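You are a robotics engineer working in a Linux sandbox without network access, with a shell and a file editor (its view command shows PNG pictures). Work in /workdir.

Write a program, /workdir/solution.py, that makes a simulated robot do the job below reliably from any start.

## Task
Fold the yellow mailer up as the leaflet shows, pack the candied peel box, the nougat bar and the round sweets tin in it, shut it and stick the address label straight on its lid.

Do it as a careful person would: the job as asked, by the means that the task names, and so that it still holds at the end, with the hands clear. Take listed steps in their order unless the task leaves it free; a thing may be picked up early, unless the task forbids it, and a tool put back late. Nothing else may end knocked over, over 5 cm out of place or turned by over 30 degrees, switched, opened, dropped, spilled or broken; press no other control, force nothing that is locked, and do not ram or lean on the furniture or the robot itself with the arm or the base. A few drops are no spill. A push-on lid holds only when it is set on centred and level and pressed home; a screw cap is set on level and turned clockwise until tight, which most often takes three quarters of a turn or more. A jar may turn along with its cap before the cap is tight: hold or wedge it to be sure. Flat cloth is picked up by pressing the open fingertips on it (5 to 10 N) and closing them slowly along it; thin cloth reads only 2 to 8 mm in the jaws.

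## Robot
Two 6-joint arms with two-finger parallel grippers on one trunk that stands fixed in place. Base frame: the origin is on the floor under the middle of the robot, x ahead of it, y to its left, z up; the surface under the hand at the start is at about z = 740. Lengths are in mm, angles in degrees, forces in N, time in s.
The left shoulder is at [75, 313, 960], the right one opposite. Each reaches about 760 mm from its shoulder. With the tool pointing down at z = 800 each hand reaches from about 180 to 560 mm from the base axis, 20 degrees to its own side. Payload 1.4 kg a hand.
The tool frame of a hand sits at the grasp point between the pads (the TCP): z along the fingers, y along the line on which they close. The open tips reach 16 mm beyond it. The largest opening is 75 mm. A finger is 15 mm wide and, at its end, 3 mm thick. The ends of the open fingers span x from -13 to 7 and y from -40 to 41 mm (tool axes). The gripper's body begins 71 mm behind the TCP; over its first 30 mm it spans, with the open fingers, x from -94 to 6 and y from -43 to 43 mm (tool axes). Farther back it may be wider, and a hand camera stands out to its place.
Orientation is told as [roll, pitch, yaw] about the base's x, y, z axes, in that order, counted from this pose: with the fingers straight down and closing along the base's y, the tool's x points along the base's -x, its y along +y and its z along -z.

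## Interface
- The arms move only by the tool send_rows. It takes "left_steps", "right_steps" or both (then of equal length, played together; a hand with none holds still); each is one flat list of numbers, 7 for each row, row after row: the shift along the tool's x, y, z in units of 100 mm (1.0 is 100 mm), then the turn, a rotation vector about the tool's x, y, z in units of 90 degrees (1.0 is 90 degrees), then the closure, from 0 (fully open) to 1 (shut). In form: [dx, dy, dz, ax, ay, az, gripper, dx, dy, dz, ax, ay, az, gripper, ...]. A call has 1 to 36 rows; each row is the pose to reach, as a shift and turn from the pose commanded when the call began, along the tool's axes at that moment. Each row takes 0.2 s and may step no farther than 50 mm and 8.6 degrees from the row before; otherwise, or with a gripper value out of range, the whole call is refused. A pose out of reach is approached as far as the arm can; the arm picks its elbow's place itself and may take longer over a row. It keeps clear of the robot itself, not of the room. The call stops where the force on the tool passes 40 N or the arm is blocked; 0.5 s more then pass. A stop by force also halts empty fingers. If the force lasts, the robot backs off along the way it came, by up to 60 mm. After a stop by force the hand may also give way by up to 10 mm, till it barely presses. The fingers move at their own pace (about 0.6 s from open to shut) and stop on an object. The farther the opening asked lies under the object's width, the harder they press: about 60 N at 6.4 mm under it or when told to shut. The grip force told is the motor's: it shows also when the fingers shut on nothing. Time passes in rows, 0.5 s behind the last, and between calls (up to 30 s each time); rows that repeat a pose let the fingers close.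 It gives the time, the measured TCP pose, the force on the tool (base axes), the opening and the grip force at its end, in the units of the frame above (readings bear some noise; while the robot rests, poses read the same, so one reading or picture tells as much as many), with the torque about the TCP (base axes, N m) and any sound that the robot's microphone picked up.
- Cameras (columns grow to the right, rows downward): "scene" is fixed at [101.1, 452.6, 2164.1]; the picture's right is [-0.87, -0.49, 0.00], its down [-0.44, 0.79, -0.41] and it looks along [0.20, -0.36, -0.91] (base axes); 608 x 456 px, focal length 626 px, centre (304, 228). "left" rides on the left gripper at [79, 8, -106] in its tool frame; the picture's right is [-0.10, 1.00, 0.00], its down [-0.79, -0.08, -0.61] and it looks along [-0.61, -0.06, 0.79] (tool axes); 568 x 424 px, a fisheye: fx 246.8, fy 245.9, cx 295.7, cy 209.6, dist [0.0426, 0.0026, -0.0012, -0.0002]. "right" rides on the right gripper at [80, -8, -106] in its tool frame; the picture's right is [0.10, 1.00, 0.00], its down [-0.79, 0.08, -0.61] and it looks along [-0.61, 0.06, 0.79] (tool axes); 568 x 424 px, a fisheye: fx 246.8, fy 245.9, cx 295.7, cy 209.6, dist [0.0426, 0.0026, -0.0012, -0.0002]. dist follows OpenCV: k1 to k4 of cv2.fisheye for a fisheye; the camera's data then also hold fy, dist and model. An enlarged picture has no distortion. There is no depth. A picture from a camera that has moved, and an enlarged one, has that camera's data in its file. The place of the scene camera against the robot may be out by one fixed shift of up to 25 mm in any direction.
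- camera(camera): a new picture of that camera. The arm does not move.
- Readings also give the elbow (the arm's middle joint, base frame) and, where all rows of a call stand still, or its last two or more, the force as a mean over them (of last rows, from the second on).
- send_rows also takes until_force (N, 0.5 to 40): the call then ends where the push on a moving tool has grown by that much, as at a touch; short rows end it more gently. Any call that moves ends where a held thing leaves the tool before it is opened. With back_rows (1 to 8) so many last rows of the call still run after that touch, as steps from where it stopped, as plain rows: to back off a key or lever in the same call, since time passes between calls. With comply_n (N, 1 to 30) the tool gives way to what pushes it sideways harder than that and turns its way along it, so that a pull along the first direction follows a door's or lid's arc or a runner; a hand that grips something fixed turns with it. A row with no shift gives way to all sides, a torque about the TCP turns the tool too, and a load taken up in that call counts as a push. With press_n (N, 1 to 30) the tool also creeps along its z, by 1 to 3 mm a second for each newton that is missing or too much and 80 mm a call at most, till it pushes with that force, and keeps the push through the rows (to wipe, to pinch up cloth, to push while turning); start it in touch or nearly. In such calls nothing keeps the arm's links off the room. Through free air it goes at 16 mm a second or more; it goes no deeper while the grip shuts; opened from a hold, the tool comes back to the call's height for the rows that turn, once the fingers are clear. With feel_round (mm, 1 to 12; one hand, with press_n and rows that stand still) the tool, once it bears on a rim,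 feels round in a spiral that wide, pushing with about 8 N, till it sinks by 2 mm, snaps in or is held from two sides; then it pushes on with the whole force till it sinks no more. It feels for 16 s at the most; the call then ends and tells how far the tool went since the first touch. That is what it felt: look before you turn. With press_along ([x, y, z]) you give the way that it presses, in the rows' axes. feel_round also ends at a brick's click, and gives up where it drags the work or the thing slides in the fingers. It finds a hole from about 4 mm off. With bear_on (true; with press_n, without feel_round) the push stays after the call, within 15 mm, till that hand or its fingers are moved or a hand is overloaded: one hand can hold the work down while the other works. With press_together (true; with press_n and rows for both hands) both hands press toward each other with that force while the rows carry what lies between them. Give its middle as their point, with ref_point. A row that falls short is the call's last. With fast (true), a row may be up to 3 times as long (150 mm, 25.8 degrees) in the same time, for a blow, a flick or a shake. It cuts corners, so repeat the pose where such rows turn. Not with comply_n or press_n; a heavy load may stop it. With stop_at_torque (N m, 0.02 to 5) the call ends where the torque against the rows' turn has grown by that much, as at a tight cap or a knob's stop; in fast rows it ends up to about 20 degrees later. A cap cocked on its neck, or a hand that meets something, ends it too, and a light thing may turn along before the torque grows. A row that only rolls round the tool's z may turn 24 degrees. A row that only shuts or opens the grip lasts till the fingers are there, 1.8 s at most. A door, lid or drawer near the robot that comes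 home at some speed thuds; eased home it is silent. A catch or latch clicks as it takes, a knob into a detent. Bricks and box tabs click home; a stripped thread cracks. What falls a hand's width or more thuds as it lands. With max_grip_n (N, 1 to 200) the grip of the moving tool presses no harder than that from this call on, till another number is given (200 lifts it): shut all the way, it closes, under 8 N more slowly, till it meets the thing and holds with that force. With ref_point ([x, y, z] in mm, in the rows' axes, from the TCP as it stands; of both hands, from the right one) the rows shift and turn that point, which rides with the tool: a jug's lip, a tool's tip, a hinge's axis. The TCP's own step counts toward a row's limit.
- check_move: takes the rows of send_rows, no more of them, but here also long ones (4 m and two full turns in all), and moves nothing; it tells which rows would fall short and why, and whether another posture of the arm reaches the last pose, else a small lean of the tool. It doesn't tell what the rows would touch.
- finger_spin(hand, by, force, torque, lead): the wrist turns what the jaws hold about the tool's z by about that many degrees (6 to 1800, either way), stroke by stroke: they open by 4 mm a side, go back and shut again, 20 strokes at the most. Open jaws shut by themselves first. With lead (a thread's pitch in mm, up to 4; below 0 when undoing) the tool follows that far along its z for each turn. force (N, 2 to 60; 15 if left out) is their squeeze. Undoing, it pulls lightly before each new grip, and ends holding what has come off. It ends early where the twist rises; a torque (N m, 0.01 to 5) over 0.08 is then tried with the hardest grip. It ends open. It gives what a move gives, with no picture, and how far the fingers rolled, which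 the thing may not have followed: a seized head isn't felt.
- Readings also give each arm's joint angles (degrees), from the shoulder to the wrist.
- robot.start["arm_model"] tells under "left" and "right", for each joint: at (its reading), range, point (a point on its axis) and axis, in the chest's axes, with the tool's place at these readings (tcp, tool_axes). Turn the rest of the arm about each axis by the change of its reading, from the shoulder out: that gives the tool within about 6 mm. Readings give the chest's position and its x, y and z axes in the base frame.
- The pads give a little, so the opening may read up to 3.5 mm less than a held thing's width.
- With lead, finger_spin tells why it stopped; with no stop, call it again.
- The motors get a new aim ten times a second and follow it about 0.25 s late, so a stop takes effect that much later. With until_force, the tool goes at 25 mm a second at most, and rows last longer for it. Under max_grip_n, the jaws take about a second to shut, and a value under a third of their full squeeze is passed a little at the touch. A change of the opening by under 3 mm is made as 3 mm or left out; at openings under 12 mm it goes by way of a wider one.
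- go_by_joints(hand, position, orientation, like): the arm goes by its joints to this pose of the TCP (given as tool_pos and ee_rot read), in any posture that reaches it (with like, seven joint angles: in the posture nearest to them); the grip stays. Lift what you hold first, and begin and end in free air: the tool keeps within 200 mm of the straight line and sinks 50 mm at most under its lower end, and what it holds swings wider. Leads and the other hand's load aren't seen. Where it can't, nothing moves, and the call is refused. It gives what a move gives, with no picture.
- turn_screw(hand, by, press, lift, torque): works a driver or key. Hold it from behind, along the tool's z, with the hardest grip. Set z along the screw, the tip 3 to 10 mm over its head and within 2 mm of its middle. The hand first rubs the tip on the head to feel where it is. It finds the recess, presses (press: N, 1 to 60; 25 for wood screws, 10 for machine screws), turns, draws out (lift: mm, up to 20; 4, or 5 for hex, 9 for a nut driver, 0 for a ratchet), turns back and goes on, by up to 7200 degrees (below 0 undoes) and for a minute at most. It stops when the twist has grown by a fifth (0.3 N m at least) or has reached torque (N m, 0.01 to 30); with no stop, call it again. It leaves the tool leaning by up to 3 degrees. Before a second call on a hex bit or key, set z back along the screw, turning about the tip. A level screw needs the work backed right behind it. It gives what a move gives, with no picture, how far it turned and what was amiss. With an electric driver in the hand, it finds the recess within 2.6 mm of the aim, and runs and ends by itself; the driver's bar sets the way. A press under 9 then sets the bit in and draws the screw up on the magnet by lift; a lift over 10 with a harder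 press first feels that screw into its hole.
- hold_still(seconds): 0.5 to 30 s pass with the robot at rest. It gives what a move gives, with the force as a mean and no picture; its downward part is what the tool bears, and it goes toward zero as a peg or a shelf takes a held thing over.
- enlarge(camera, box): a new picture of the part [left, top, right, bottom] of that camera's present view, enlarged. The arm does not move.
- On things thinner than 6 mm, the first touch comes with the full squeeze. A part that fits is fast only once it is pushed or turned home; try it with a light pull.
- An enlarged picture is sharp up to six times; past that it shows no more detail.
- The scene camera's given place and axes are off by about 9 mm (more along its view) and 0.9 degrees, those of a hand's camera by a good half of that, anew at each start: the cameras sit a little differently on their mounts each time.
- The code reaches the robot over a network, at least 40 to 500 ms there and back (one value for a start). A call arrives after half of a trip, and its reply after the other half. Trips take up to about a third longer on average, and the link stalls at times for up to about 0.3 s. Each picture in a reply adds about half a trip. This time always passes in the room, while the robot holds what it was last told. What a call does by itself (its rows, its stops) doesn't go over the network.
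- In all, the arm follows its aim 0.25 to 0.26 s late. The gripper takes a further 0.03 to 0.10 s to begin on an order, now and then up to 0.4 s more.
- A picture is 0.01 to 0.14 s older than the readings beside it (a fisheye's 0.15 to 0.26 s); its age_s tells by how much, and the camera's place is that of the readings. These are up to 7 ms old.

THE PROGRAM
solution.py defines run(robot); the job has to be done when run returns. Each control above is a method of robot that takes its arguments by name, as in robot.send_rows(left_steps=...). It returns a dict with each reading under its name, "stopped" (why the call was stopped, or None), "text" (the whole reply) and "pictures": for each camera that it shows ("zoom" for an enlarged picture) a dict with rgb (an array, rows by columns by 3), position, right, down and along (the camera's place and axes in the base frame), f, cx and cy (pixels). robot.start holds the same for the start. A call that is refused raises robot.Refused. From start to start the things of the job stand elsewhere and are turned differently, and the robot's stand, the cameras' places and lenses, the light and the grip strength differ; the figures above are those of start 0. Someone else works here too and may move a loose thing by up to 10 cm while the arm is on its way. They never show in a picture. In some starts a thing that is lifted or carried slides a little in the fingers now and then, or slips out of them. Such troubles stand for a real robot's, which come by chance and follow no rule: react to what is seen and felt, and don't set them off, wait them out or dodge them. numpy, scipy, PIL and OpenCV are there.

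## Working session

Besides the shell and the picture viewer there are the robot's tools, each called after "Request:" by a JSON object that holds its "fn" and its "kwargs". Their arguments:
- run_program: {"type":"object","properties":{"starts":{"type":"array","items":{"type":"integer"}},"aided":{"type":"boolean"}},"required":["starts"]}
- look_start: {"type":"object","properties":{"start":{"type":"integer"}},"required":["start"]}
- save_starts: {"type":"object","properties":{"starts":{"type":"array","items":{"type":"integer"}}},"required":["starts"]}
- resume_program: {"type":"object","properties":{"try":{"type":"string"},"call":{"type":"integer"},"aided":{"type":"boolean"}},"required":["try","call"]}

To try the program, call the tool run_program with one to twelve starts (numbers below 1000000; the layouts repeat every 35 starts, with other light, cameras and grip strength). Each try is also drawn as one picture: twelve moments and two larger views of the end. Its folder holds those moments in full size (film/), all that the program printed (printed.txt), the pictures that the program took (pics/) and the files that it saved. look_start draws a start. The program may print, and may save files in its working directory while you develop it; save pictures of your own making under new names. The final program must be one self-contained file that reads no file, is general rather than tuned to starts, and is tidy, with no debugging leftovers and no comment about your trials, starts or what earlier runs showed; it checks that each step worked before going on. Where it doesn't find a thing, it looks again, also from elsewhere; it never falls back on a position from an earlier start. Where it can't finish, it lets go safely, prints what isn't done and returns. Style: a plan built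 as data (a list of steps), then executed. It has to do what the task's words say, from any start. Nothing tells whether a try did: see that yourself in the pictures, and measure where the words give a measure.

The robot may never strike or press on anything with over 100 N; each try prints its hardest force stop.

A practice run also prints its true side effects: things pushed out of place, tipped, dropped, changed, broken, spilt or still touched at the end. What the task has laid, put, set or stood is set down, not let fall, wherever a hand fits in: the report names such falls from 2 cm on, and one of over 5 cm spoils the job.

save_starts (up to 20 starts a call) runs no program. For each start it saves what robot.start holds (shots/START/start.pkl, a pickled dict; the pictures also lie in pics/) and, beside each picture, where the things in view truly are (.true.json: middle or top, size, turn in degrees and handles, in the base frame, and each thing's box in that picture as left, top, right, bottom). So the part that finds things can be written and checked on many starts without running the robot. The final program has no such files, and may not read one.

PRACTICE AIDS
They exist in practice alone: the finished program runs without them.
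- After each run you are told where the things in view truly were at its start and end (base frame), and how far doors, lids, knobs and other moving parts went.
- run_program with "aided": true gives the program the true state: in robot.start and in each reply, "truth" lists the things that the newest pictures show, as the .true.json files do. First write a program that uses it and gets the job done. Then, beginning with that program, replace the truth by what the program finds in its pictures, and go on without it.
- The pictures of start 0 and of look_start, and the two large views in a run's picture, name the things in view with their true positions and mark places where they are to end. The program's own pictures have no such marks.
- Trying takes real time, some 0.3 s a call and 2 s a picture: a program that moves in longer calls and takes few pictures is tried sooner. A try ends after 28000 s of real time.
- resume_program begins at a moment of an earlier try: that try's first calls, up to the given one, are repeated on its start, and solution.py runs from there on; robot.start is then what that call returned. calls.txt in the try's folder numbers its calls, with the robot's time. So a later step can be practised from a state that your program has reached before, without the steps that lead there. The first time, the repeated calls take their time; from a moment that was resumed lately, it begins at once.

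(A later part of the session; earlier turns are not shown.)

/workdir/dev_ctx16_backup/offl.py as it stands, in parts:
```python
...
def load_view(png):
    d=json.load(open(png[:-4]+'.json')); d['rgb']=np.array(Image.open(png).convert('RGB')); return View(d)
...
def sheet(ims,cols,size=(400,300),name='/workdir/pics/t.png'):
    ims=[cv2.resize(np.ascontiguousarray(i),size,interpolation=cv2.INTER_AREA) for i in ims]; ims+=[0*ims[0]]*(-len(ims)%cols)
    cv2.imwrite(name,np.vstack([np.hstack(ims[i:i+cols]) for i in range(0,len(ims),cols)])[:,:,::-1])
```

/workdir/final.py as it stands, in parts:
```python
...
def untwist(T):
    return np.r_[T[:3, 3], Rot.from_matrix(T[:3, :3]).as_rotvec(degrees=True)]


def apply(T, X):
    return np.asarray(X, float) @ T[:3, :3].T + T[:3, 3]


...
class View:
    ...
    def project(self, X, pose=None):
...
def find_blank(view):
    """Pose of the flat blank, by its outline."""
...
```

```bash
cd /workdir && cat dev/mailer.py && cat dev/offl.py
```

```text
from ctl import *


def rectangle(u0, u1, v0, v1):
    return np.array([(u0, v0), (u1, v0), (u1, v1), (u0, v1)], float)


def panel_table():
    """Each panel's parent, a point on its crease, the crease's axis and its outline, all as the blank lies flat."""
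    ear = np.array([(84.9, 56.5), (130.5, 56.5), (134.4, 60.5), (134.4, 108.5), (109.5, 122.8), (84.9, 124.5)])
    wing = np.array([(76.6, 129), (88, 130.5), (99, 135), (110, 142), (125, 156), (140, 173), (140, 201.5), (76.6, 223.5)])
    tuck = np.array([(-71.8, 229.6), (71.8, 229.6), (71.8, 274), (69, 286), (61, 293.5), (49, 296), (-49, 296), (-61, 293.5), (-69, 286), (-71.8, 274)])
    front = np.array([(-84.9, -126.3), (-11, -126.3), (0, -115.5), (11, -126.3), (84.9, -126.3),
                      (84.9, -54), (-84.9, -54)])
    inner = np.array([(168.2, -51), (238, -48), (238, 48), (168.2, 51)])
    table = {'base': (None, (0, 54), (-1, 0, 0), rectangle(-88.3, 88.3, -54, 54)),
             'F': ('base', (0, -54), (-1, 0, 0), front),
             'B': ('base', (0, 54), (1, 0, 0), rectangle(-84.9, 84.9, 54, 127)),
             'lid': ('B', (0, 127), (1, 0, 0), rectangle(-76.6, 76.6, 127, 229.6)),
             'tuck': ('lid', (0, 229.6), (1, 0, 0), tuck)}
    for s, n in ((1, 'r'), (-1, 'l')):
        for name, parent, u, outline in [('fe', 'F', 84.9, ear * [1, -1]),
                                         ('be', 'B', 84.9, ear),
                                         ('W', 'lid', 76.6, wing),
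                                         ('O', 'base', 88.3, rectangle(88.3, 161.3, -54.8, 54.8)),
                                         ('T', n + 'O', 161.3, rectangle(161.3, 168.2, -51, 51)),
                                         ('I', n + 'T', 168.2, inner)]:
            table[n + name] = (parent, (s * u, 0), (0, -s, 0), outline * [s, 1])
    return table


PANELS = panel_table()


def panel_frames(angles):
    """For each panel, the motion that takes it from the flat blank to its folded place."""
    frames = {None: np.eye(4)}
    for name, (parent, point, axis, _) in PANELS.items():
        R = cv2.Rodrigues(np.radians(angles.get(name, 0.)) * np.array(axis, float))[0]
        point = np.array([*point, CARD / 2])
        frames[name] = frames[parent] @ rigid(R, point - R @ point)
    return frames


def rim_samples():
    out = {}
    for name, (_, _, _, outline) in PANELS.items():
        if cv2.contourArea(outline.astype(np.float32), True) < 0:
            outline = outline[::-1]
        p, n = edge_samples(outline, 5., 6.5) if name[1:] != 'T' else (np.zeros((0, 2)),) * 2
        keep = ~((np.abs(p[:, 0]) > 237) & (np.abs(np.abs(p[:, 1]) - 28) < 13))
        out[name] = np.c_[p, np.zeros(len(p))][keep], np.c_[-n[:, 1], n[:, 0], np.zeros(len(p))][keep]
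    return out


RIMS = rim_samples()


class Mailer:
    """Where the mailer stands and how far each crease is folded: x, y, yaw and an angle for each panel."""

    def __init__(self, pose):
        self.state = {}
        self.pose = pose

    @property
    def pose(self):
        return flat_pose(self.state['x'], self.state['y'], self.state['yaw'])

    @pose.setter
    def pose(self, T):
        self.state.update(x=T[0, 3], y=T[1, 3], yaw=untwist(T)[5])

    @staticmethod
    def frames(state):
        pose = flat_pose(state['x'], state['y'], state['yaw'])
        return {name: pose @ T for name, T in panel_frames(state).items() if name}

    def faces(self, state, eye):
        """Each panel's frame, on that face of the card which is turned toward the eye."""
        return {name: T @ rigid(p=[0, 0, 0.3 + (CARD - 0.6) * (T[:3, 2] @ (eye - T[:3, 3]) > 0)]) for name, T in self.frames(state).items()}

    def corners(self, state, eye=(0, 0, 2000)):
        return [apply(T, np.c_[PANELS[name][3], np.zeros(len(PANELS[name][3]))]) for name, T in self.faces(state, eye).items()]

    def silhouette(self, view, state, scale=1.):
        corners = self.corners(state, view.pose[:3, 3])
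        px = np.round(((view.project(np.vstack(corners)) + 0.5) * scale - 0.5) * 16).astype(np.int32)
        mask = np.zeros((np.array(view.bright.shape) * scale).astype(int), np.uint8)
        for outline in np.split(px, np.cumsum([len(c) for c in corners])[:-1]):
            cv2.fillPoly(mask, [outline], 1, shift=4)
        return mask

    def rim(self, state, eye):
        frames = self.faces(state, eye)
        return (np.vstack([apply(frames[name], p) for name, (p, _) in RIMS.items()]),
                np.vstack([d @ frames[name][:3, :3].T for name, (_, d) in RIMS.items()]))

    def search(self, view, votes, spans, rounds=2):
        """Try each free value in turn over its span, for the silhouette that covers the yellow best."""
        small = cv2.resize(votes, None, fx=0.5, fy=0.5, interpolation=cv2.INTER_AREA)
        start = dict(self.state)
        for k in range(rounds):
            for name, span in spans.items():
                values = self.state.get(name, 0.) + np.linspace(-span, span, 13) / (1 + 2 * k)
                scores = [np.sum(small[:m.shape[0], :m.shape[1]] * m) - 6 * ((x - start.get(name, 0.)) / span) ** 2 for x in values
                          for m in [self.silhouette(view, {**self.state, name: x}, 0.5)]]
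                self.state[name] = values[np.argmax(scores)]

    def refine(self, view, votes, spans, reaches=(8, 4, 2)):
        """Lay the silhouette's rim on the yellow's edges."""
        names, start, eye = list(spans), dict(self.state), view.pose[:3, 3]
        usual, spread = np.array([start.get(n, 0.) for n in names]), np.array([spans[n] for n in names], float)
        for reach in reaches:
            X, D = self.rim(self.state, eye)
            px = view.project(X)
            along = view.project(X + D) - px
            n = np.c_[along[:, 1], -along[:, 0]] / (np.linalg.norm(along, axis=1, keepdims=True) + 1e-9)
            mask = self.silhouette(view, self.state).astype(np.float32)
            cover = view.sample(mask, px[:, None] + np.array([-7, -3, 3, 7])[None, :, None] * n[:, None])
            side = cover[:, :2].mean(1) - cover[:, 2:].mean(1)
            n *= np.sign(side)[:, None]
            ts = np.arange(-reach - 3, reach + 3.01, 0.5)
            line = px[:, None] + ts[None, :, None] * n[:, None]
            y, known = view.sample(view.yellow, line), view.sample(votes, line) != 0
            drop = y[:, 4:-8] - y[:, 8:-4]
            k = np.argmax(drop, 1).clip(1, drop.shape[1] - 2)
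            a, b, c = (drop[np.arange(len(k)), k + i] for i in (-1, 0, 1))
            peak = ts[k + 6] + 0.5 * np.clip((a - c) / (2 * np.minimum(a - 2 * b + c, -1e-6)), -1, 1)
            edge = px + peak[:, None] * n
            ok = (np.abs(side) > 0.9) & known[:, 0] & known[:, -1] & (b > 0.12) & (b >= np.maximum(a, c))

            def errors(x):
                at = view.project(self.rim({**start, **dict(zip(names, usual + spread * x))}, eye)[0][ok])
                return np.r_[np.sum((at - edge[ok]) * n[ok], 1), x * 0.7]
            now = (np.array([self.state.get(n, 0.) for n in names]) - usual) / spread
            fit = least_squares(lambda x: errors(x.clip(-1.4, 1.4)), now.clip(-1.3, 1.3), loss='cauchy', f_scale=reach / 3, max_nfev=5)
            self.state.update(zip(names, usual + spread * fit.x.clip(-1.4, 1.4)))


def bridge_flutes(view, near):
    """Paint over the card's cut edges where there is card on both sides of them."""
    size = int(2.6 * view.f[0] / np.linalg.norm(near - view.pose[:3, 3])) * 2 + 3
    view.yellow = cv2.morphologyEx(cv2.GaussianBlur(view.yellow, (0, 0), 0.6), cv2.MORPH_CLOSE, cv2.getStructuringElement(cv2.MORPH_ELLIPSE, (size, size)))


def yellow_votes(view, split):
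    """For each pixel: 1 where the card is, -1 where the table is, 0 for what may hide the card (dark, white or grey)."""
    smooth = cv2.GaussianBlur(view.rgb.astype(np.float32), (0, 0), 1.2)
    total = smooth.sum(2) + 30
    warm = (smooth[..., 0] - smooth[..., 2]) / total
    return np.where(view.yellow > split[0], 1, np.where((warm > split[1]) & (view.bright > split[2]), -1, 0)).astype(np.float32)


def colour_split(view, mailer):
    """Limits between the card, the table and the robot, from a picture in which the mailer's place is known."""
    mask = mailer.silhouette(view, mailer.state)
    inside = cv2.erode(mask, np.ones((7, 7))) > 0
    around = (cv2.dilate(mask, np.ones((31, 31))) > 0) & (cv2.dilate(mask, np.ones((9, 9))) == 0)
    r, g, b = np.median(view.rgb[around].astype(float), 0)
    return (np.median(view.yellow[inside]) + np.median(view.yellow[around])) / 2, 0.62 * (r - b) / (r + g + b + 30), 0.35 * r


def locate(rig, reach, spans):
    """Look for the mailer within `reach` of where it was; tells how well its silhouette and the yellow overlap."""
    box = rig.mailer
    view = rig.zoom(np.vstack(box.corners(box.state)), 6 + 0.45 * reach)
    bridge_flutes(view, box.pose[:3, 3])
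    votes = yellow_votes(view, rig.split)
    spans = {'x': reach, 'y': reach, 'yaw': 5 + reach / 4.5, **spans}
    box.search(view, votes, spans)
    box.refine(view, votes, spans)
    rig.view = view
    inside = box.silhouette(view, box.state) > 0
    patches = cv2.connectedComponents((votes > 0).astype(np.uint8))[1]
    card = np.isin(patches, patches[inside & (votes > 0)])
    return np.sum(inside & card) / max(np.sum(inside & (votes < 0) | card), 0.3 * inside.sum(), 1)


def thin_lines(view, width):
    """How strongly each pixel belongs to a line on the yellow that is no wider than this."""
    size = int(width * view.f[0] / (view.pose[2, 3] - TABLE)) * 2 + 3
    return cv2.morphologyEx(view.yellow, cv2.MORPH_BLACKHAT, np.ones((size, size)))


def ear_is_in(view, state, ear):
    """Whether the cut top edge of an ear shows where it lies when folded in, rather than where it sticks out."""
    wall, _, _, outline = PANELS[ear]
    edge = np.vstack([np.linspace(outline[5], outline[4], 9)[2:], np.linspace(outline[4], outline[3], 9)[1:]])
    edge = np.c_[edge, np.full(len(edge), CARD / 2)]
    lines = np.minimum(cv2.GaussianBlur(thin_lines(view, 2.6), (0, 0), 1.2), 0.3)
    shifts = np.array([[(x, y, 0)] for x in (-2, 0, 2) for y in (-2, 0, 2)])

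    def shows(lean, angle):
        points = apply(Mailer.frames({**state, wall: lean, ear: angle})[ear], edge)
        return view.sample(lines, view.project(points + shifts)).mean(1).max()
    out, folded = (max(shows(lean, angle) for angle in angles for lean in range(52, 95, 3))
                   for angles in (range(-8, 41, 4), range(64, 121, 4)))
    log('ear', ear, out, folded)
    return out < max(0.75 * folded, 0.06)


def table_edge(view, blank):
    """How far from the robot the table begins: where it grows brightest on the way to the blank."""
    xs, ys = blank[0, 3] + np.arange(-215, -90, 2), blank[1, 3] + np.arange(-340, 341, 8)
    px = view.project([[(x, y, TABLE) for y in ys] for x in xs])
    green = np.log(view.sample(view.rgb[..., 1].astype(np.float32), px) + 10)
    return xs[np.argmax(np.median(green[4:] - green[:-4], 1)) + 2]
"""Dev only: pictures of a run as Views."""
import json, pickle, glob
from PIL import Image
from mailer import *
def load_view(png):
    d=json.load(open(png[:-4]+'.json')); d['rgb']=np.array(Image.open(png).convert('RGB')); return View(d)
def load_rig(run,n): return pickle.load(open(glob.glob(f'/workdir/runs/{run}*/state_{n}.pkl')[0],'rb'))
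def make_view(d):
    P=d['pose']; return View(dict(rgb=d['rgb'],right=P[:3,0],down=P[:3,1],along=P[:3,2],position=P[:3,3],f=d['f'][0],fy=d['f'][1],cx=d['centre'][0]+.5,cy=d['centre'][1]+.5,dist=d['dist']))
def load_views(folder):
    D,T=pickle.load(open(folder+'/views.pkl','rb')); return [(n,make_view(d)) for n,d in D],T
def sheet(ims,cols,size=(400,300),name='/workdir/pics/t.png'):
    ims=[cv2.resize(np.ascontiguousarray(i),size,interpolation=cv2.INTER_AREA) for i in ims]; ims+=[0*ims[0]]*(-len(ims)%cols)
    cv2.imwrite(name,np.vstack([np.hstack(ims[i:i+cols]) for i in range(0,len(ims),cols)])[:,:,::-1])
```

```bash
cd /workdir && cat dev/ctl.py
```

```text
from vis import *
import re
from harness import note_miss, log
from collections import namedtuple
from contextlib import suppress

HANDS = ('left', 'right')
STIFFNESS = np.radians([80, 80, 80, 10, 10, 10.])      # N m a degree
FRICTION = np.array([0.3, 1.0, 0.65, 0.75, 0.6, 0.55])    # degrees by which each joint trails its order
OPEN = 75.

# A waypoint: where to be, how to push there, and the jaws' opening.
Way = namedtuple('Way', 'pose force gap', defaults=((0, 0, 0), None))


class Trouble(Exception):
    """A step that can't be carried on."""


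def gravity(hand, q):
    """Torque (N m) that the arm's own weight puts on each joint."""
    P, A, T = arm_frames(hand, q)
    masses = [(1.4, (P[1] + P[2]) / 2, 1), (1.0, (P[2] + P[3]) / 2, 2), (0.4, (P[3] + P[4]) / 2, 3), (0.35, P[4], 4),
              (0.65, apply(T, [-35, 0, -95]), 5)]
    lever = lambda c, j: (c - P[j])[0] * A[j, 1] - (c - P[j])[1] * A[j, 0]
    return np.array([sum(9.81e-3 * m * lever(c, j) for m, c, k in masses if k >= j) for j in range(6)])


def between(A, B, t):
    d = untwist(inv(A) @ B)
    return A @ twist(d * t)


def distance(A, B):
    d = untwist(inv(A) @ B)
    return np.linalg.norm(d[:3]), np.linalg.norm(d[3:])


TIP = np.array([0, 0, 16.])
# Balls round a hand's camera, wrist and body: x, y and z in the tool's axes, and the radius.
BULK = np.array([(87, 0, -117, 26), (-44, 0, -166, 55), (-44, 0, -110, 32), *[(x, y, -64, 10) for x in (-90, 0) for y in (-55, 55)]])
DECK = np.array([(40, 0, 872), (120, 410, 22)])       # the robot's deck: its middle and half its size
MIDDLE = np.array([(x, y, TABLE) for x in range(240, 600, 40) for y in range(-200, 240, 40)])      # of the table


def hand_balls(gap):
    """Balls that stand for a hand with this opening, all but its fingertips."""
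    edges = [(x, side * (gap + thick) / 2, z, thick / 2) for side in (-1, 1)
             for x, z, thick in ((2, -12, 8), (-31, -12, 8), (-1, -32, 15), (-52, -34, 15), (-5, -52, 25), (-45, -56, 25), (-85, -58, 25))]
    return np.vstack([BULK, edges])


def clearance(T, gap, frame, low, high):
    """How far a hand at this pose keeps from a block with these corners in that frame."""
    balls = hand_balls(gap)
    at = apply(inv(frame) @ T, balls[:, :3])
    return float(np.min(np.linalg.norm(np.maximum(np.maximum(low - at, at - high), 0), axis=1) - balls[:, 3]))


class Arm:
    """One arm: what it reads, where its tool truly is, and what it was last told."""

    def __init__(self, hand, reply):
        self.hand = hand
        self.offset, self.flex, self.play = np.zeros(6), np.array([0, .1, .1, .8, .8, 0]), 0.25
        self.told_mount = self.mount = np.eye(4)       # the camera's pose on the tool as it is told, and its error
        self.heading = np.zeros(6)
        self.slack, self.q = 0., None
        self.read(reply)
        self.force, self.gap, self.point = np.zeros(3), OPEN, TIP
        self.restart()

    def read(self, reply):
        self.reading = rigid(rpy2R(reply[self.hand + '_ee_rot']), reply[self.hand + '_tool_pos'])
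        self.width = reply[self.hand + '_grip_width']
        q = np.delete(reply[self.hand + '_joint angles'], 2)
        fine = arm_joints(self.hand, self.reading)
        q = fine if fine is not None and np.abs(fine - q).max() < 0.3 else q
        if self.q is not None:
            self.slack = float(np.clip(self.slack + (q[0] - self.q[0]) / 0.25, -1, 1))
        self.q = q

    def restart(self):
        """After a call that was cut short, the motors aim at where the arm stands."""
        self.force, self.heading = np.zeros(3), np.zeros(6)
        self.told, self.goal = self.reading.copy(), self.pose
        self.ordered = self.aimed = self.q.copy()

    def error(self, q, slack):
        """True joint angles less the read ones, in free air."""
        return self.offset + self.flex * gravity(self.hand, q) - np.eye(6)[0] * self.play * slack

    def torque(self, q, force):
        """What each joint has to give (N m) for this push of the tool."""
        P, A, T = arm_frames(self.hand, q)
        return np.sum(np.cross(apply(T, self.point) - P, force) * A, 1) * 1e-3

    @property
    def softness(self):
        """How far the tool gives to a push, in mm a newton."""
        levers = np.array([self.torque(self.q, way) for way in np.eye(3)])
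        return np.radians(levers * (1 / STIFFNESS + self.flex)) @ levers.T * 1e3

    @property
    def lag(self):
        return apply(self.goal, self.point) - apply(self.pose, self.point)

    @property
    def pose(self):
        true = self.q + self.error(self.q, self.slack) - self.flex * self.torque(self.q, self.force)
        return arm_frames(self.hand, true)[2]

    @property
    def tip(self):
        return apply(self.pose, TIP)

    @property
    def parked(self):
        return distance(self.goal, park_pose(self.hand))[0] < 15

    def margin(self, T):
        """What is left at a true pose to the nearest joint limit (degrees) or to the robot's deck (mm)."""
        q = arm_joints(self.hand, T)
        if q is None:
            return -99.
        parts = np.vstack([apply(T, BULK[:, :3]), arm_frames(self.hand, q)[0][3]])
        deck = np.linalg.norm(np.maximum(np.abs(parts - DECK[0]) - DECK[1], 0), axis=1) - np.r_[BULK[:, 3], 45]
        q = q - self.offset
        return float(min(*(np.minimum(q - LIMITS[:, 0], LIMITS[:, 1] - q) - [0, 0, 16, 0, 0, 0]), *deck))

    def orders(self, ways):
        """Poses to tell the motors, so that the tool passes these true poses and pushes with these forces."""
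        out, at, heading, slack = [], self.aimed if np.linalg.norm(self.force) > 5 else self.q, self.heading, self.slack
        for T, force, _ in ways:
            true = arm_joints(self.hand, T)
            if true is None:
                raise Trouble(f'the {self.hand} arm is too short for its path')
            q = true - self.error(true, slack)
            if abs(q[0] - at[0]) > 0.3:
                slack = np.sign(q[0] - at[0])
                q = true - self.error(true, slack)
            torque = self.torque(true, force)
            q = q + self.flex * torque
            moved = np.abs(q - at) > 0.12
            heading = np.where(moved, np.sign(q - at), heading)
            at = np.where(moved, q, at)
            order = np.clip(q + heading * FRICTION + torque / STIFFNESS, LIMITS[:, 0] + 4, LIMITS[:, 1] - 4)
            out.append(arm_frames(self.hand, order)[2])
        self.heading, self.aimed, self.ordered = heading, q, order
        return out


class Rig:
    """Both arms and the cameras."""

    def __init__(self, robot):
        self.robot, self.reply = robot, robot.start
        self.arm = {h: Arm(h, robot.start) for h in HANDS}
        self.scene = View(robot.start['pictures']['scene'])
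        self.swing = {h: min((0, 25, 50, 75), key=lambda a: hiding(h, swung(h, a), self.scene.pose[:3, 3]) + a / 4000) for h in HANDS}
        self.clicks, self.why = 0, ''
        self.missed = set()                                     # the goods that the hand has missed or lost
        self.mailer = self.split = None                         # what is known of the mailer, and of its colour
        self.box = None                                         # the frame in which the hands work: mostly the mailer's
        self.left = self.right = self.near = self.far = None    # the room for folding

    def take(self, reply):
        self.reply = reply
        self.clicks += sum(line.count('click') for line in reply['text'].splitlines() if line.startswith('heard'))
        for arm in self.arm.values():
            arm.read(reply)

    def wait(self, seconds):
        self.take(self.robot.hold_still(seconds=seconds))

    def move(self, speed=150., settle=0, options=None, again=8, **paths):
        """Take the tools through waypoints (one, or a list): each a true pose, or a Way."""
        dense = {}
        for h, path in paths.items():
            arm = self.arm[h]
            ways = [Way(arm.goal, arm.force, arm.gap)]
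            for way in path if isinstance(path, list) else [path]:
                way = way if isinstance(way, Way) else Way(way)
                ways.append(Way(way.pose, np.array(way.force, float), ways[-1].gap if way.gap is None else way.gap))
            if ways[1].gap > arm.width > arm.gap:
                ways[0] = ways[0]._replace(gap=arm.width)
            costs = [max(d / speed, a / min(speed / 3, 32), np.linalg.norm(p.force - q.force) / 20, abs(p.gap - q.gap) / 100) / 0.2
                     for p, q in zip(ways, ways[1:]) for d, a in [distance(p.pose, q.pose)]]
            dense[h] = (ways, np.r_[0, np.cumsum(np.maximum(costs, 1e-6))])
        count = max(int(np.ceil(marks[-1] - 1e-3)) for _, marks in dense.values()) or 1
        rows = {}
        for h, (ways, marks) in dense.items():
            rows[h] = []
            for t in np.interp(np.linspace(0, marks[-1], count + 1)[1:], marks, np.arange(len(ways))):
                k = min(int(t), len(ways) - 2)
                p, q, t = ways[k], ways[k + 1], t - k
                force, gap = p.force + t * (q.force - p.force), p.gap + t * (q.gap - p.gap)
                rows[h].append(Way(between(p.pose, q.pose, t), force, q.gap if gap < 12 else gap))
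        rest = self.play(rows, settle, options or {})
        if rest and again > 0:
            blocked = 'passed its limit' in self.why
            self.move(min(speed, 100) / 2 if blocked else speed, settle, options, 0 if blocked else again - 1, **rest)
        elif rest:
            raise Trouble('a hand met something in its way')

    def play(self, rows, settle, options):
        """Send the rows; where a stop on force cuts them short, tell which are left."""
        told = {h: self.arm[h].orders(ways) for h, ways in rows.items()}
        last, steps = {h: self.arm[h].told for h in rows}, []
        for k in range(len(next(iter(rows.values())))):
            n = max(int(max(d / 48, a / 8.3)) + 1 for d, a in (distance(last[h], told[h][k]) for h in rows))
            steps += [{h: (between(last[h], told[h][k], (i + 1) / n), rows[h][k].gap, k) for h in rows} for i in range(n)]
            last = {h: told[h][k] for h in rows}
        steps += [steps[-1]] * settle
        for h, ways in rows.items():
            self.arm[h].goal, self.arm[h].force, self.arm[h].gap = ways[-1]
        while steps:
            part = steps[:36]
            self.take(self.robot.send_rows(**options, **{
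                h + '_steps': [float(x) for step in part for x in (*untwist(inv(self.arm[h].told) @ step[h][0]) / [100, 100, 100, 90, 90, 90],
                                                                   np.clip(1 - step[h][1] / OPEN, 0, 1))] for h in rows}))
            short = [h for h in HANDS if self.reply['stopped'] or f'{h} hand out of reach' in self.reply['text']]
            miss = re.search(r'out of reach.*?row (\d+).*?short by ([\d.]+) mm', self.reply['text'])
            if miss and float(miss[2]) < 15 and not self.reply['stopped']:
                part, short = part[:int(miss[1])], []
            steps = steps[len(part):]
            for h in rows:
                self.arm[h].told = part[-1][h][0]
            holding = {h: Way(a.goal, a.force) for h, a in self.arm.items() if h in short and h not in rows and a.force.any()}
            for h in short:
                self.arm[h].restart()
            why = self.reply['stopped'] or ''
            row = re.search(r'row (\d+).*(passed its limit|left the tool)', why)
            if holding:
                self.move(30, **holding)
            self.why = why
            if short:
                return row and {h: rows[h][part[max(int(row[1]) - 2, 0)][h][2]:] for h in rows}

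    def trim(self, hand, gain=1.):
        """In free air and at rest: learn what the motors were truly told from where the arm has got to."""
        arm = self.arm[hand]
        arm.told = arm_frames(hand, arm.ordered + gain * (arm.q - arm.aimed))[2]

    def reach(self, speed=150., within=1.5, options=None, **paths):
        """Move through free air, and correct till the fingertips are there."""
        self.move(speed, 2, options, **paths)
        paths = {h: self.arm[h].goal for h in paths}
        for _ in range(3):
            misses = {h: np.linalg.norm(self.arm[h].tip - apply(T, TIP)) for h, T in paths.items()}
            note_miss(self, misses)
            if max(misses.values()) > max(within, 25):
                raise Trouble('a hand met something in its way')
            for h in paths:
                self.trim(h)
            paths = {h: T for h, T in paths.items() if misses[h] > within or distance(self.arm[h].pose, T)[1] > max(within, 1.5)}
            if not paths:
                return
            self.move(speed, 1, **paths)

    def route(self, hand, *poses):
        """Poses on the way through these ones, with the joints turning evenly between them."""
        joints = [arm_joints(hand, T) for T in (self.arm[hand].goal, *poses)]
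        if any(q is None for q in joints):
            raise Trouble(f'the {hand} arm is too short for its path')
        return [arm_frames(hand, a + (b - a) * t)[2] for a, b in zip(joints, joints[1:]) for t in np.linspace(0, 1, 9)[1:]]

    def look(self, camera, box=None):
        """A new picture, with the camera where it truly is. A parked arm that is in the scene camera's way swings aside for it."""
        aside = [h for h in HANDS if camera == 'scene' and self.swing[h] and self.arm[h].parked]
        if aside:
            self.move(250, 2, **{h: self.route(h, swung(h, self.swing[h])) for h in aside})
        if box is None:
            view = View(self.robot.camera(camera=camera)['pictures'][camera])
        else:
            view = View(self.robot.enlarge(camera=camera, box=[int(x) for x in box])['pictures']['zoom'])
        if aside:
            self.move(250, **{h: self.route(h, park_pose(h)) for h in aside})
        if camera == 'scene':
            view.pose = self.scene.pose.copy()
        else:
            arm = self.arm[camera]
            view.pose = arm.pose @ arm.told_mount @ arm.mount
        return view

    def zoom(self, points, margin=10):
        """The scene camera's picture of the part where these points lie."""
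        px = self.scene.project(points)
        height, width = self.scene.rgb.shape[:2]
        low, high = np.clip(px.min(0) - margin, 0, [width - 40, height - 40]), np.clip(px.max(0) + margin, 40, [width, height])
        return self.look('scene', [*low, *high])


def tool_pose(tip, along, straight):
    """Tool pose with the fingertips' middle at `tip`, the fingers `along`, and their straight edge (the camera's side) toward `straight`."""
    z = np.asarray(along, float) / np.linalg.norm(along)
    x = np.asarray(straight, float) - z * (np.asarray(straight, float) @ z)
    x /= np.linalg.norm(x)
    return rigid(np.array([x, np.cross(z, x), z]).T, np.asarray(tip, float) - 16 * z)


def park_pose(hand):
    return tool_pose([230, -470 * SIDE[hand], 960], [0, 0, -1], [-1, 0, 0])


def swung(hand, angle, reach=0., lean=0.):
    """The parking pose, turned outward round the shoulder."""
    shoulder = np.array([60, -300 * SIDE[hand], 0])
    T = hand_pose(apply(park_pose(hand), TIP) + [reach, 0, 20] - shoulder, [-1, 0, 0], -lean)
    return rigid(rot([0, 0, 1], -SIDE[hand] * angle), shoulder) @ T


def hiding(hand, T, eye, points=MIDDLE):
    """The share of these points that an arm with its tool at T hides from an eye."""
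    joints = np.vstack([arm_frames(hand, arm_joints(hand, T))[0], T[:3, 3]])
    links = np.vstack([np.linspace(a, b, 6) for a, b in zip(joints, joints[1:])])
    balls, radii = np.vstack([links, apply(T, BULK[:, :3])]) - eye, np.r_[np.full(len(links), 42), BULK[:, 3]]
    rays = (points - eye) / np.linalg.norm(points - eye, axis=1, keepdims=True)
    return np.mean(np.any(np.linalg.norm(np.cross(rays[:, None], balls), axis=2) < radii, axis=1))


def survey_poses(arm, blank):
    """Poses from which a hand's camera sees the flat blank, with the joints well spread."""
    s, poses = SIDE[arm.hand], [park_pose(arm.hand)]
    out = blank[:3, 3] - [60, -300 * s, TABLE]
    out /= np.linalg.norm(out)
    across = np.cross([0, 0, s], out)
    for ahead, aside, height, lean, tilt, spin in [
            (-70, -60, 150, 0, 0, -40), (-110, 10, 90, 35, -20, -10), (-20, -70, 80, 25, 30, 50),
            (20, 0, 110, 10, 0, 0), (40, 60, 90, 40, 15, 30), (-40, 80, 100, 15, -25, -45),
            (-60, 20, 70, 50, 20, -20), (-30, -30, 130, 0, -10, 80)]:
        R = rot(out, -s * tilt) @ rot(np.cross(out, [0, 0, 1]), lean) @ rot([0, 0, s], spin)
        tip = blank[:3, 3] + ahead * out + aside * across + [0, 0, height]
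        nearer = (tool_pose(tip - back * out, R @ [0, 0, -1], R @ -out) for back in (0, 30, 60))
        poses += [T for T in nearer if min(arm.margin(between(poses[-1], T, t)) for t in (0.25, 0.5, 0.75, 1)) > 8][:1]
    return poses[1:]


def calibrate(rig, blank, sights, tips):
    """Fit both arms' errors, the hand cameras' mounts and the blank's pose to what the cameras saw."""
    loads = [gravity(h, q) for h, q, _, _ in sights]
    usual = np.r_[np.zeros(6), [.1, .1, .8, .8], .25, np.zeros(6)]
    spread = np.r_[np.full(6, 2.), [.08, .15, .6, .6], .1, [4, 4, 10, .7, .7, .7]]

    def unpack(x):
        for h, part in zip(HANDS, x[3:].reshape(2, -1)):
            arm, p = rig.arm[h], usual + spread * part
            arm.offset, arm.flex, arm.play, arm.mount = p[:6], np.r_[0, p[6:10], 0], p[10], twist(p[11:])
        return blank @ twist([x[0] * 20, x[1] * 20, 0, 0, 0, x[2] * 1.5])

    def misfits(x):
        T, out = unpack(x), []
        for (h, q, slack, camera), load in zip(sights, loads):
            arm = rig.arm[h]
            model = arm_frames(h, q + arm.offset + arm.flex * load - np.eye(6)[0] * arm.play * slack)[2]
            out.append(untwist(inv(model) @ T @ camera @ inv(arm.told_mount @ arm.mount)))
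        return np.array(out)

    def errors(x):
        out = [np.ravel(misfits(x) / [1.2, 1.2, 1.2, .3, .3, .3]), x]
        for h, view, points, px in tips:
            arm = rig.arm[h]
            out.append(np.ravel(view.project(points, arm.told_mount @ arm.mount) - px) / 1.)
        return np.concatenate(out)

    x = least_squares(errors, np.zeros(3 + 2 * len(usual)), loss='soft_l1', f_scale=2., max_nfev=12).x
    return unpack(x), np.linalg.norm(misfits(x)[:, :3], axis=1)


def survey(rig):
    """Find the flat blank, and use it as a target to calibrate the arms and the cameras; tells whether it lay still and was seen well."""
    rig.reach(220, 30, **{h: park_pose(h) for h in HANDS})
    view = rig.look('scene')
    blank = find_blank(view)
    rig.scene.pose = fit_camera(view, blank, (8, 4, 2))[0]
    view = rig.zoom(apply(blank, BLANK))
    rig.scene.pose, _, met = fit_camera(view, blank, (6, 3, 2))
    sights, tips = [], []
    for h in HANDS:
        arm, closeups = rig.arm[h], []
        for T in survey_poses(arm, blank):
            rig.move(220, 4, **{h: T})
            raw = View(rig.robot.camera(camera=h)['pictures'][h])
            arm.told_mount = inv(arm.reading) @ raw.told
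            pose, misfit, seen = fit_camera(raw, blank, (40, 25, 12, 6, 3, 2))
            if seen.sum() > 70 and np.median(np.abs(misfit)) < 0.7:
                sights.append((h, arm.q.copy(), arm.slack, inv(blank) @ pose))
            if len(closeups) < 3:
                closeups.append(View(rig.robot.enlarge(camera=h, box=[206, 130, 386, 260])['pictures']['zoom']))
        close = closeups[0]
        close.pose, close.bright = arm.told_mount, np.max([c.bright for c in closeups], 0)
        found = fingertips(close, np.eye(4), arm.width)
        if found:
            tips.append((h, close, *found))
        rig.trim(h)
        rig.move(220, **{h: [rigid(p=[0, 0, 40]) @ between(arm.goal, park_pose(h), 0.4), park_pose(h)]})
    view = rig.zoom(apply(blank, BLANK))
    pose, _, still = fit_camera(view, blank, (6, 3, 2))
    shift = np.abs(view.project(apply(blank, BLANK), pose) - view.project(apply(blank, BLANK))).max()
    log('survey', met.sum(), still.sum(), shift, len(sights))
    if shift > 3 or still.sum() < 0.7 * met.sum() or min(sum(s[0] == h for s in sights) for h in HANDS) < 3:
        return False
    placed, misfit = calibrate(rig, blank, sights, tips)
    if misfit.max() > 12:
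        placed, misfit = calibrate(rig, blank, [sight for sight, off in zip(sights, misfit) if off < 12], tips)
    rig.scene.pose = placed @ inv(blank) @ rig.scene.pose
    for arm in rig.arm.values():
        arm.goal = arm.pose
    rig.box = placed
    rig.debug = dict(sights=sights, tips=[(h, a, b) for h, _, a, b in tips], misfit=misfit)
    return True


def hand_pose(tip, straight, u=0., v=0., point=TIP):
    """Tool pose with its `point` at `tip` and its body leaning by these angles toward +u and +v."""
    T = tool_pose(tip, [-np.tan(np.radians(u)), -np.tan(np.radians(v)), -1], straight)
    return T @ rigid(p=TIP - np.asarray(point))


def aim(tip, side, lean, azimuth=0., roll=0., point=TIP):
    """Tool pose with its `point` at `tip`, leaning toward that side (1: +u) and from there by `azimuth` toward +v; its camera is toward
    the robot, and `roll` turns the camera up."""
    R = rot([0, 0, side], azimuth) @ rot([0, side, 0], lean) @ rot([0, 0, -side], roll)
    return tool_pose(tip, R @ [0, 0, -1], R @ [0, -1, 0]) @ rigid(p=TIP - np.asarray(point))
```

```bash
cd /workdir && ls runs/091_start123 runs/091_start123/pics | head -120
```

```text
runs/091_start123:
calls.txt
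film
film.png
log.txt
pics
printed.txt
see_0070.pkl
see_0076.pkl
see_0082.pkl
see_0093.pkl
see_0099.pkl
see_0105.pkl
solution.py
state_105.pkl
state_43.pkl
state_67.pkl

runs/091_start123/pics:
000_left.json
000_left.png
000_right.json
000_right.png
000_scene.json
000_scene.png
004_scene.json
004_scene.png
008_zoom.json
008_zoom.png
012_left.json
012_left.png
013_zoom.json
013_zoom.png
016_left.json
016_left.png
017_zoom.json
017_zoom.png
019_left.json
019_left.png
020_zoom.json
020_zoom.png
023_left.json
023_left.png
026_left.json
026_left.png
029_left.json
029_left.png
033_right.json
033_right.png
034_zoom.json
034_zoom.png
037_right.json
037_right.png
038_zoom.json
038_zoom.png
040_right.json
040_right.png
041_zoom.json
041_zoom.png
044_right.json
044_right.png
047_right.json
047_right.png
050_right.json
050_right.png
054_zoom.json
054_zoom.png
057_zoom.json
057_zoom.png
059_zoom.json
059_zoom.png
062_zoom.json
062_zoom.png
064_left.json
064_left.png
067_zoom.json
067_zoom.png
070_zoom.json
070_zoom.png
072_left.json
072_left.png
075_left.json
075_left.png
077_zoom.json
077_zoom.png
078_zoom.json
078_zoom.png
081_zoom.json
081_zoom.png
082_zoom.json
082_zoom.png
086_scene.json
086_scene.png
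089_zoom.json
089_zoom.png
093_zoom.json
093_zoom.png
097_zoom.json
097_zoom.png
100_zoom.json
100_zoom.png
104_zoom.json
104_zoom.png
116_zoom.json
116_zoom.png
120_zoom.json
120_zoom.png
123_zoom.json
123_zoom.png
127_zoom.json
127_zoom.png
130_zoom.json
130_zoom.png
```

```bash
cd /workdir && cat > /tmp/a.py <<'E'
import sys; sys.path.insert(0,'dev')
from offl import *
r='runs/091_start123/pics/'
ims=[]
for n in ['000_scene','004_scene','008_zoom','086_scene']:
    v=load_view(r+n+'.png'); im=v.rgb.copy()
    if 'scene' in n:
        T=find_blank(v); print(n,untwist(T))
        cv2.polylines(im,[v.project(apply(T,BLANK)).astype(np.int32)],True,(255,0,0))
    ims.append(im)
sheet(ims,2,(608,456))
E
python3 /tmp/a.py; sed -n 1,60p dev/fold.py; cat dev/steps.py
```

```text
000_scene [ 370.  -20.  740.   -0.   -0. -114.]
004_scene [ 370.  -20.  740.   -0.   -0. -114.]
086_scene [ 370.  -20.  740.   -0.   -0. -114.]
from mailer import *
from harness import note, log, note_thing, note_sight, save

HAND = {1: 'right', -1: 'left'}
UP = np.array([0, 0, 1.])


def see(rig, **guesses):
    """Look at the mailer. For each crease that has moved, give the angle that it should have, and how far off that may be."""
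    state = rig.mailer.state
    angles = {name: state.get(name, 0) if angle is None else angle for name, (angle, _) in guesses.items()}
    for lost in (False, True, True):
        state.update(angles)
        if lost:
            locate(rig, 115, {})
        before = rig.mailer.pose
        share = locate(rig, 20, {name: span for name, (_, span) in guesses.items()})
        rig.box = rig.mailer.pose
        note_sight(rig, guesses, share)
        if share > 0.7 and distance(before, rig.box)[0] < 24:
            return state
    raise Trouble('the mailer is not to be seen')


def placed(rig, ways):
    """Waypoints given in the mailer's frame, in the base frame."""
    ways = [w if isinstance(w, Way) else Way(w) for w in ways]
    return [w._replace(pose=rig.box @ w.pose, force=rig.box[:3, :3] @ np.array(w.force, float)) for w in ways]


def go(rig, side, ways, speed=70, settle=0, **options):
    rig.move(speed, settle, options, **{HAND[side]: placed(rig, ways)})


def raised(T, height):
    return rigid(p=[0, 0, height]) @ T


def moved(T, u=0., v=0., z=0.):
    return rigid(p=[u, v, z]) @ T


def travel(rig, side, poses, gap):
    route = rig.route(HAND[side], *(rig.box @ T for T in poses))
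    rig.reach(220, 45, {'max_grip_n': 40}, **{HAND[side]: [Way(P, gap=gap) for P in route]})


def travel_both(rig, pose):
    """Bring both hands, shut, near `pose(side)`."""
    for arm in rig.arm.values():
        arm.point = TIP
    rig.reach(220, 45, **{hand: [Way(P, gap=0) for P in rig.route(hand, rig.box @ pose(side))]
                          for side, hand in HAND.items()})


def both(rig, ways):
    return {hand: placed(rig, ways(side)) for side, hand in HAND.items()}


def fly(rig, side, pose, gap, height=60, within=1.5, out=0, via=()):
from label import *

NAME = {1: 'r', -1: 'l'}
BOARD = (150, 240)      # the size of the board under the goods


def calibrate_arms(rig):
    if not survey(rig):
        return False
    log('misfit', rig.debug['misfit'], len(rig.debug['tips']))
    rig.mailer = Mailer(rig.box)
    rig.split = colour_split(rig.zoom(apply(rig.box, BLANK), 14), rig.mailer)
    return True


def measure_room(rig):
    """The room for folding lies between the board under the row of goods and the label's feeder, and from the table's edge as far as the flat mailer reaches now."""
    row = np.array([find(rig, thing, -1)[:2, 3] for thing in (TIN, PEEL, NOUGAT)])
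    label = find(rig, LABEL, 1)
    park(rig, 1, -1)
    rig.left = row[:, 1].mean() - np.abs(np.linalg.svd(row - row.mean(0))[2][0]) @ BOARD / 2
    rig.right = apply(label, [(u, v, 0) for u in FEEDER[:, 0] for v in FEEDER[:, 1]])[:, 1].max()
    rig.near, rig.far = table_edge(rig.look('scene'), rig.box), apply(rig.box, BLANK)[:, 0].max()
    log('room', *np.round([rig.left, rig.right, rig.near, rig.far]))
    return rig.left - rig.right > 400


def place_blank(rig, left, right, nearest):
    """Have the flat mailer lie square, with this much room to the left and right of its middle."""
    x, low, high = max(min(rig.far - 301, 344), nearest, rig.near + 80), rig.right + right, rig.left - left
    y = within(within(-10, rig.right + 305, rig.left - 280), low + 10, high - 10)
    for slack in (0, 2, 6, 10, 14):
        state = see(rig)
        if (-7 - slack / 2 < state['x'] - x < 16 + slack and low - slack < state['y'] < high + slack and abs(state['y'] - y) < 40
                and abs(state['yaw'] + 90) < 5 + slack / 4):
            return
        slide_blank(rig, flat_pose(x, y, -90))
    raise Trouble('the flat mailer does not slide to its place')


def raise_flap(rig, name, room, *how):
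    place_blank(rig, *room)
    held = peel(rig, *how)
    if name == 'B':
        see(rig, B=(12, 8), base=(8, 9))
        return held
    return see(rig, **{name: (15, 16)})[name] > 6 and held


def raise_back_wall(rig):
    side, azimuth = choose_back_wall_hand(rig)
    hold_flap(rig, -side)
    rig.mailer.state['base'] = 0
    see(rig, B=(10, 11))
    fold_back_wall(rig, side, azimuth)
    leave(rig, -side)
    park(rig, 1, -1)
    return see(rig, B=(75, 30), lid=(0, 10))['B'] > 70


def make_room(rig):
    push_away(rig, 400)
    park(rig, 1, -1)
    return see(rig, B=(None, 6), lid=(None, 4))['x'] > 385


def raise_front_wall(rig):
    side = 1 if rig.box[1, 3] > 30 else -1
    hold_flap(rig, -side)
    fold_front_wall(rig, side, max(rig.mailer.state['F'] - 2, 8))
    leave(rig, -side)
    park(rig, 1, -1)
    if see(rig, F=(60, 30), B=(None, 10))['F'] < 66:
        return False
    rig.mailer.state['F'] = 82
    return True


def pin_base(rig):
    hold_base(rig, 1)
    if np.linalg.norm(rig.arm['right'].lag) < 25:
        return True
    let_go_base(rig, 1)
    see(rig)
    return False


def turn_ear_in(rig, side, end, wall, lean):
    """`lean` is the angle that the ear's wall is left at, and how far off that may be."""
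    ear = NAME[side] + wall.lower() + 'e'
    fold_ear(rig, side, end)
    park(rig, side)
    state = see(rig, **{wall: lean, ear: (70, 30)})
    return ear_is_in(rig.zoom(around(apply(rig.box, [side * 90, 0, 0]), 95, TABLE + 60)), state, ear)


def straighten_walls(rig):
    set_upright(rig, -1)
    park(rig, -1)
    return see(rig, F=(84, 2), B=(80, 10))['B'] > 71


def lock_first_side(rig):
    roll_side(rig, -1)
    if not lock_wall(rig, -1):
        raise Trouble('the tabs of a side wall did not click into the base')
    rig.mailer.state.update(lO=90, lT=90, lI=90, lfe=90, lbe=90, F=87, B=87)
    let_go_base(rig, 1)
    see(rig, B=(87, 3))
    drag(rig, -1, flat_pose(400, max(rig.right + 330, 10), -90))
    press_wall(rig, -1, 22, rows=3, lean=4)
    see(rig, B=(87, 3))
    return True


def lock_second_side(rig):
    roll_side(rig, 1)
    if not lock_wall(rig, 1):
        raise Trouble('the tabs of a side wall did not click into the base')
    rig.mailer.state.update(rO=90, rT=90, rI=90, rfe=90, rbe=90, F=90, B=90)
    let_go_wall(rig, 1)
    drag(rig, -1, flat_pose(392, 15, -90))
    let_go_wall(rig, -1)
    return True


def set_lid_upright(rig):
    """A lid that leans over the tray would be in the way of the hand that packs."""
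    lean = see(rig, lid=(4, 10), lW=(0, 15), rW=(0, 15))['lid']
    if lean < 0.5:
        return True
    hold_front(rig, 1)
    hold_lid(rig, -1)
    bend_lid_back(rig, -1, lean + 7)
    let_go_lid(rig, -1)
    let_go_front(rig, 1)
    return see(rig, lid=(0, 10))['lid'] < 3


def take_hold(rig, side, hold, release):
    hold(rig, side)
    if has_card(rig, side):
        return True
    release(rig, side)
    see(rig, lid=(0, 8))
    return False


def turn_flap_in(rig, side, fold, flap, angle):
    fold(rig, side)
    park(rig, side)
    if sticks_out(rig, flap, angle):
        return False
    rig.mailer.state[flap] = angle
    return True


def give_up_hold(rig, side, release):
    release(rig, side)
    if see(rig, lid=(0, 10), tuck=(72, 8), lW=(None, 15), rW=(None, 15))['x'] < rig.near + 40:
        raise Trouble("the mailer has come too near to the table's edge")
    return True


def close_lid(rig):
    state = rig.mailer.state
    hold_wall_top(rig, 1)
    if state['lid'] < 25:
        tip_lid(rig, -1)
    held = np.linalg.norm(rig.arm['right'].lag) < 25
    if held:
        shut_lid(rig, -1)
        state.update(tuck=90, lW=90, rW=90)
    go(rig, 1, [wall_top_pose(1, 77), moved(wall_top_pose(1, 110), 40)])
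    park(rig, 1, -1)
    return (see_lid(rig, 72, 15) if held else see(rig, lid=(32, 4))['lid']) > 60


def latch_lid(rig):
    if rig.mailer.state['lid'] < 87:
        press_lid_home(rig, -1)
        park(rig, -1)
        see_lid(rig, 85, 5)
    return rig.mailer.state['lid'] > 83


PLAN = [
    ('calibrate the arms on the flat mailer', calibrate_arms),
    ('find room for folding', measure_room),
    ('lift the left side flap', raise_flap, 'lI', (256, 246, 330), [-1], (168.5, 0), (1, 0), (0, -1), 8, 15, 2, 45),
    ('lift the right side flap', raise_flap, 'rI', (218, 281, 330), [1], (168.5, 0), (1, 0), (0, -1), 8, 15, 2, 45),
    ('lift the front wall', raise_flap, 'F', (230, 246, 344), [1, -1], (45, -56), (0, -1), (1, 0), 11, 18, 4, 55),
    ('lift the back wall', raise_flap, 'B', (260, 250, 322), [1, -1], (108, 52), (0, 1), (1, 0), 15, 23, 2, 55),
    ('fold the back wall up', raise_back_wall),
    ('make room at the front wall', make_room),
    ('fold the front wall up', raise_front_wall),
    ('hold the base down', pin_base),
    ('fold the left front ear in', turn_ear_in, -1, -1, 'F', (70, 2)),
    ('fold the left back ear in', turn_ear_in, -1, 1, 'B', (65, 18)),
    ('set the walls upright', straighten_walls),
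    ('roll and lock the left side wall', lock_first_side),
    ('fold the right front ear in', turn_ear_in, 1, -1, 'F', (87, 1)),
    ('fold the right back ear in', turn_ear_in, 1, 1, 'B', (87, 3)),
    ('roll and lock the right side wall', lock_second_side),
    ('set the lid upright', set_lid_upright),
    ('pack the round sweets tin', pack, SWEETS_TIN),
    ('pack the candied peel box', pack, PEEL_BOX),
    ('pack the nougat bar', pack, NOUGAT_BAR),
    ('hold the lid upright', take_hold, -1, hold_lid, let_go_lid),
    ('fold the tuck flap in', turn_flap_in, 1, fold_tuck, 'tuck', 72),
    ("fold the lid's right wing in", turn_flap_in, 1, fold_wing, 'rW', 88),
    ('hold the front wall', take_hold, 1, hold_front, let_go_front),
    ('let go of the lid', give_up_hold, -1, let_go_lid),
    ("fold the lid's left wing in", turn_flap_in, -1, fold_wing, 'lW', 88),
    ('let go of the front wall', give_up_hold, 1, let_go_front),
    ('tuck the lid in', close_lid),
    ('press the lid home', latch_lid),
    ('lay the address label on the lid', stick_label),
    ('press the label down', press_label),
]


def let_go(rig):
    """Ease off, set down what a hand carries, open the jaws and draw the hands clear."""
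    for side, hand in HAND.items():
        arm = rig.arm[hand]
        with suppress(Trouble, rig.robot.Refused):
            rig.move(40, 1, **{hand: arm.pose})
            if arm.gap == 0 and arm.width > 25:
                rig.move(25, 0, {'until_force': 12}, **{hand: raised(arm.goal, TABLE + 7 - arm.tip[2])})
            rig.move(40, 3, **{hand: Way(arm.goal, gap=min(arm.width + 50, OPEN) if arm.width > 2 else 14)})
            rig.move(70, **{hand: raised(arm.goal, max(TABLE + 120 - arm.tip[2], 10))})
        with suppress(Trouble, rig.robot.Refused):
            park(rig, side)


def carry_out(rig, step, args, tries=4):
    """Try a step till it tells that it worked. After trouble, only a step that begins with both hands free can be begun anew."""
    free = all(arm.parked for arm in rig.arm.values())
    for left in reversed(range(tries)):
        try:
            if step(rig, *args):
                return
            log('FAILED', step.__name__)
        except (Trouble, rig.robot.Refused):
            log('FAILED', __import__('traceback').format_exc())
            if not (free and left):
                raise
            let_go(rig)
            if rig.mailer:
                see(rig)
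    raise Trouble(f'it did not work in {tries} tries')


def run(robot):
    rig = Rig(robot)
    for done, (what, step, *args) in enumerate(PLAN):
        try:
            carry_out(rig, step, args)
        except (Trouble, robot.Refused) as why:
            let_go(rig)
            print(f'Could not {what}: {why}.', 'Not done:', '; '.join(what for what, *_ in PLAN[done:]))
            return
    print('The mailer is folded, packed, shut and labelled.')
```

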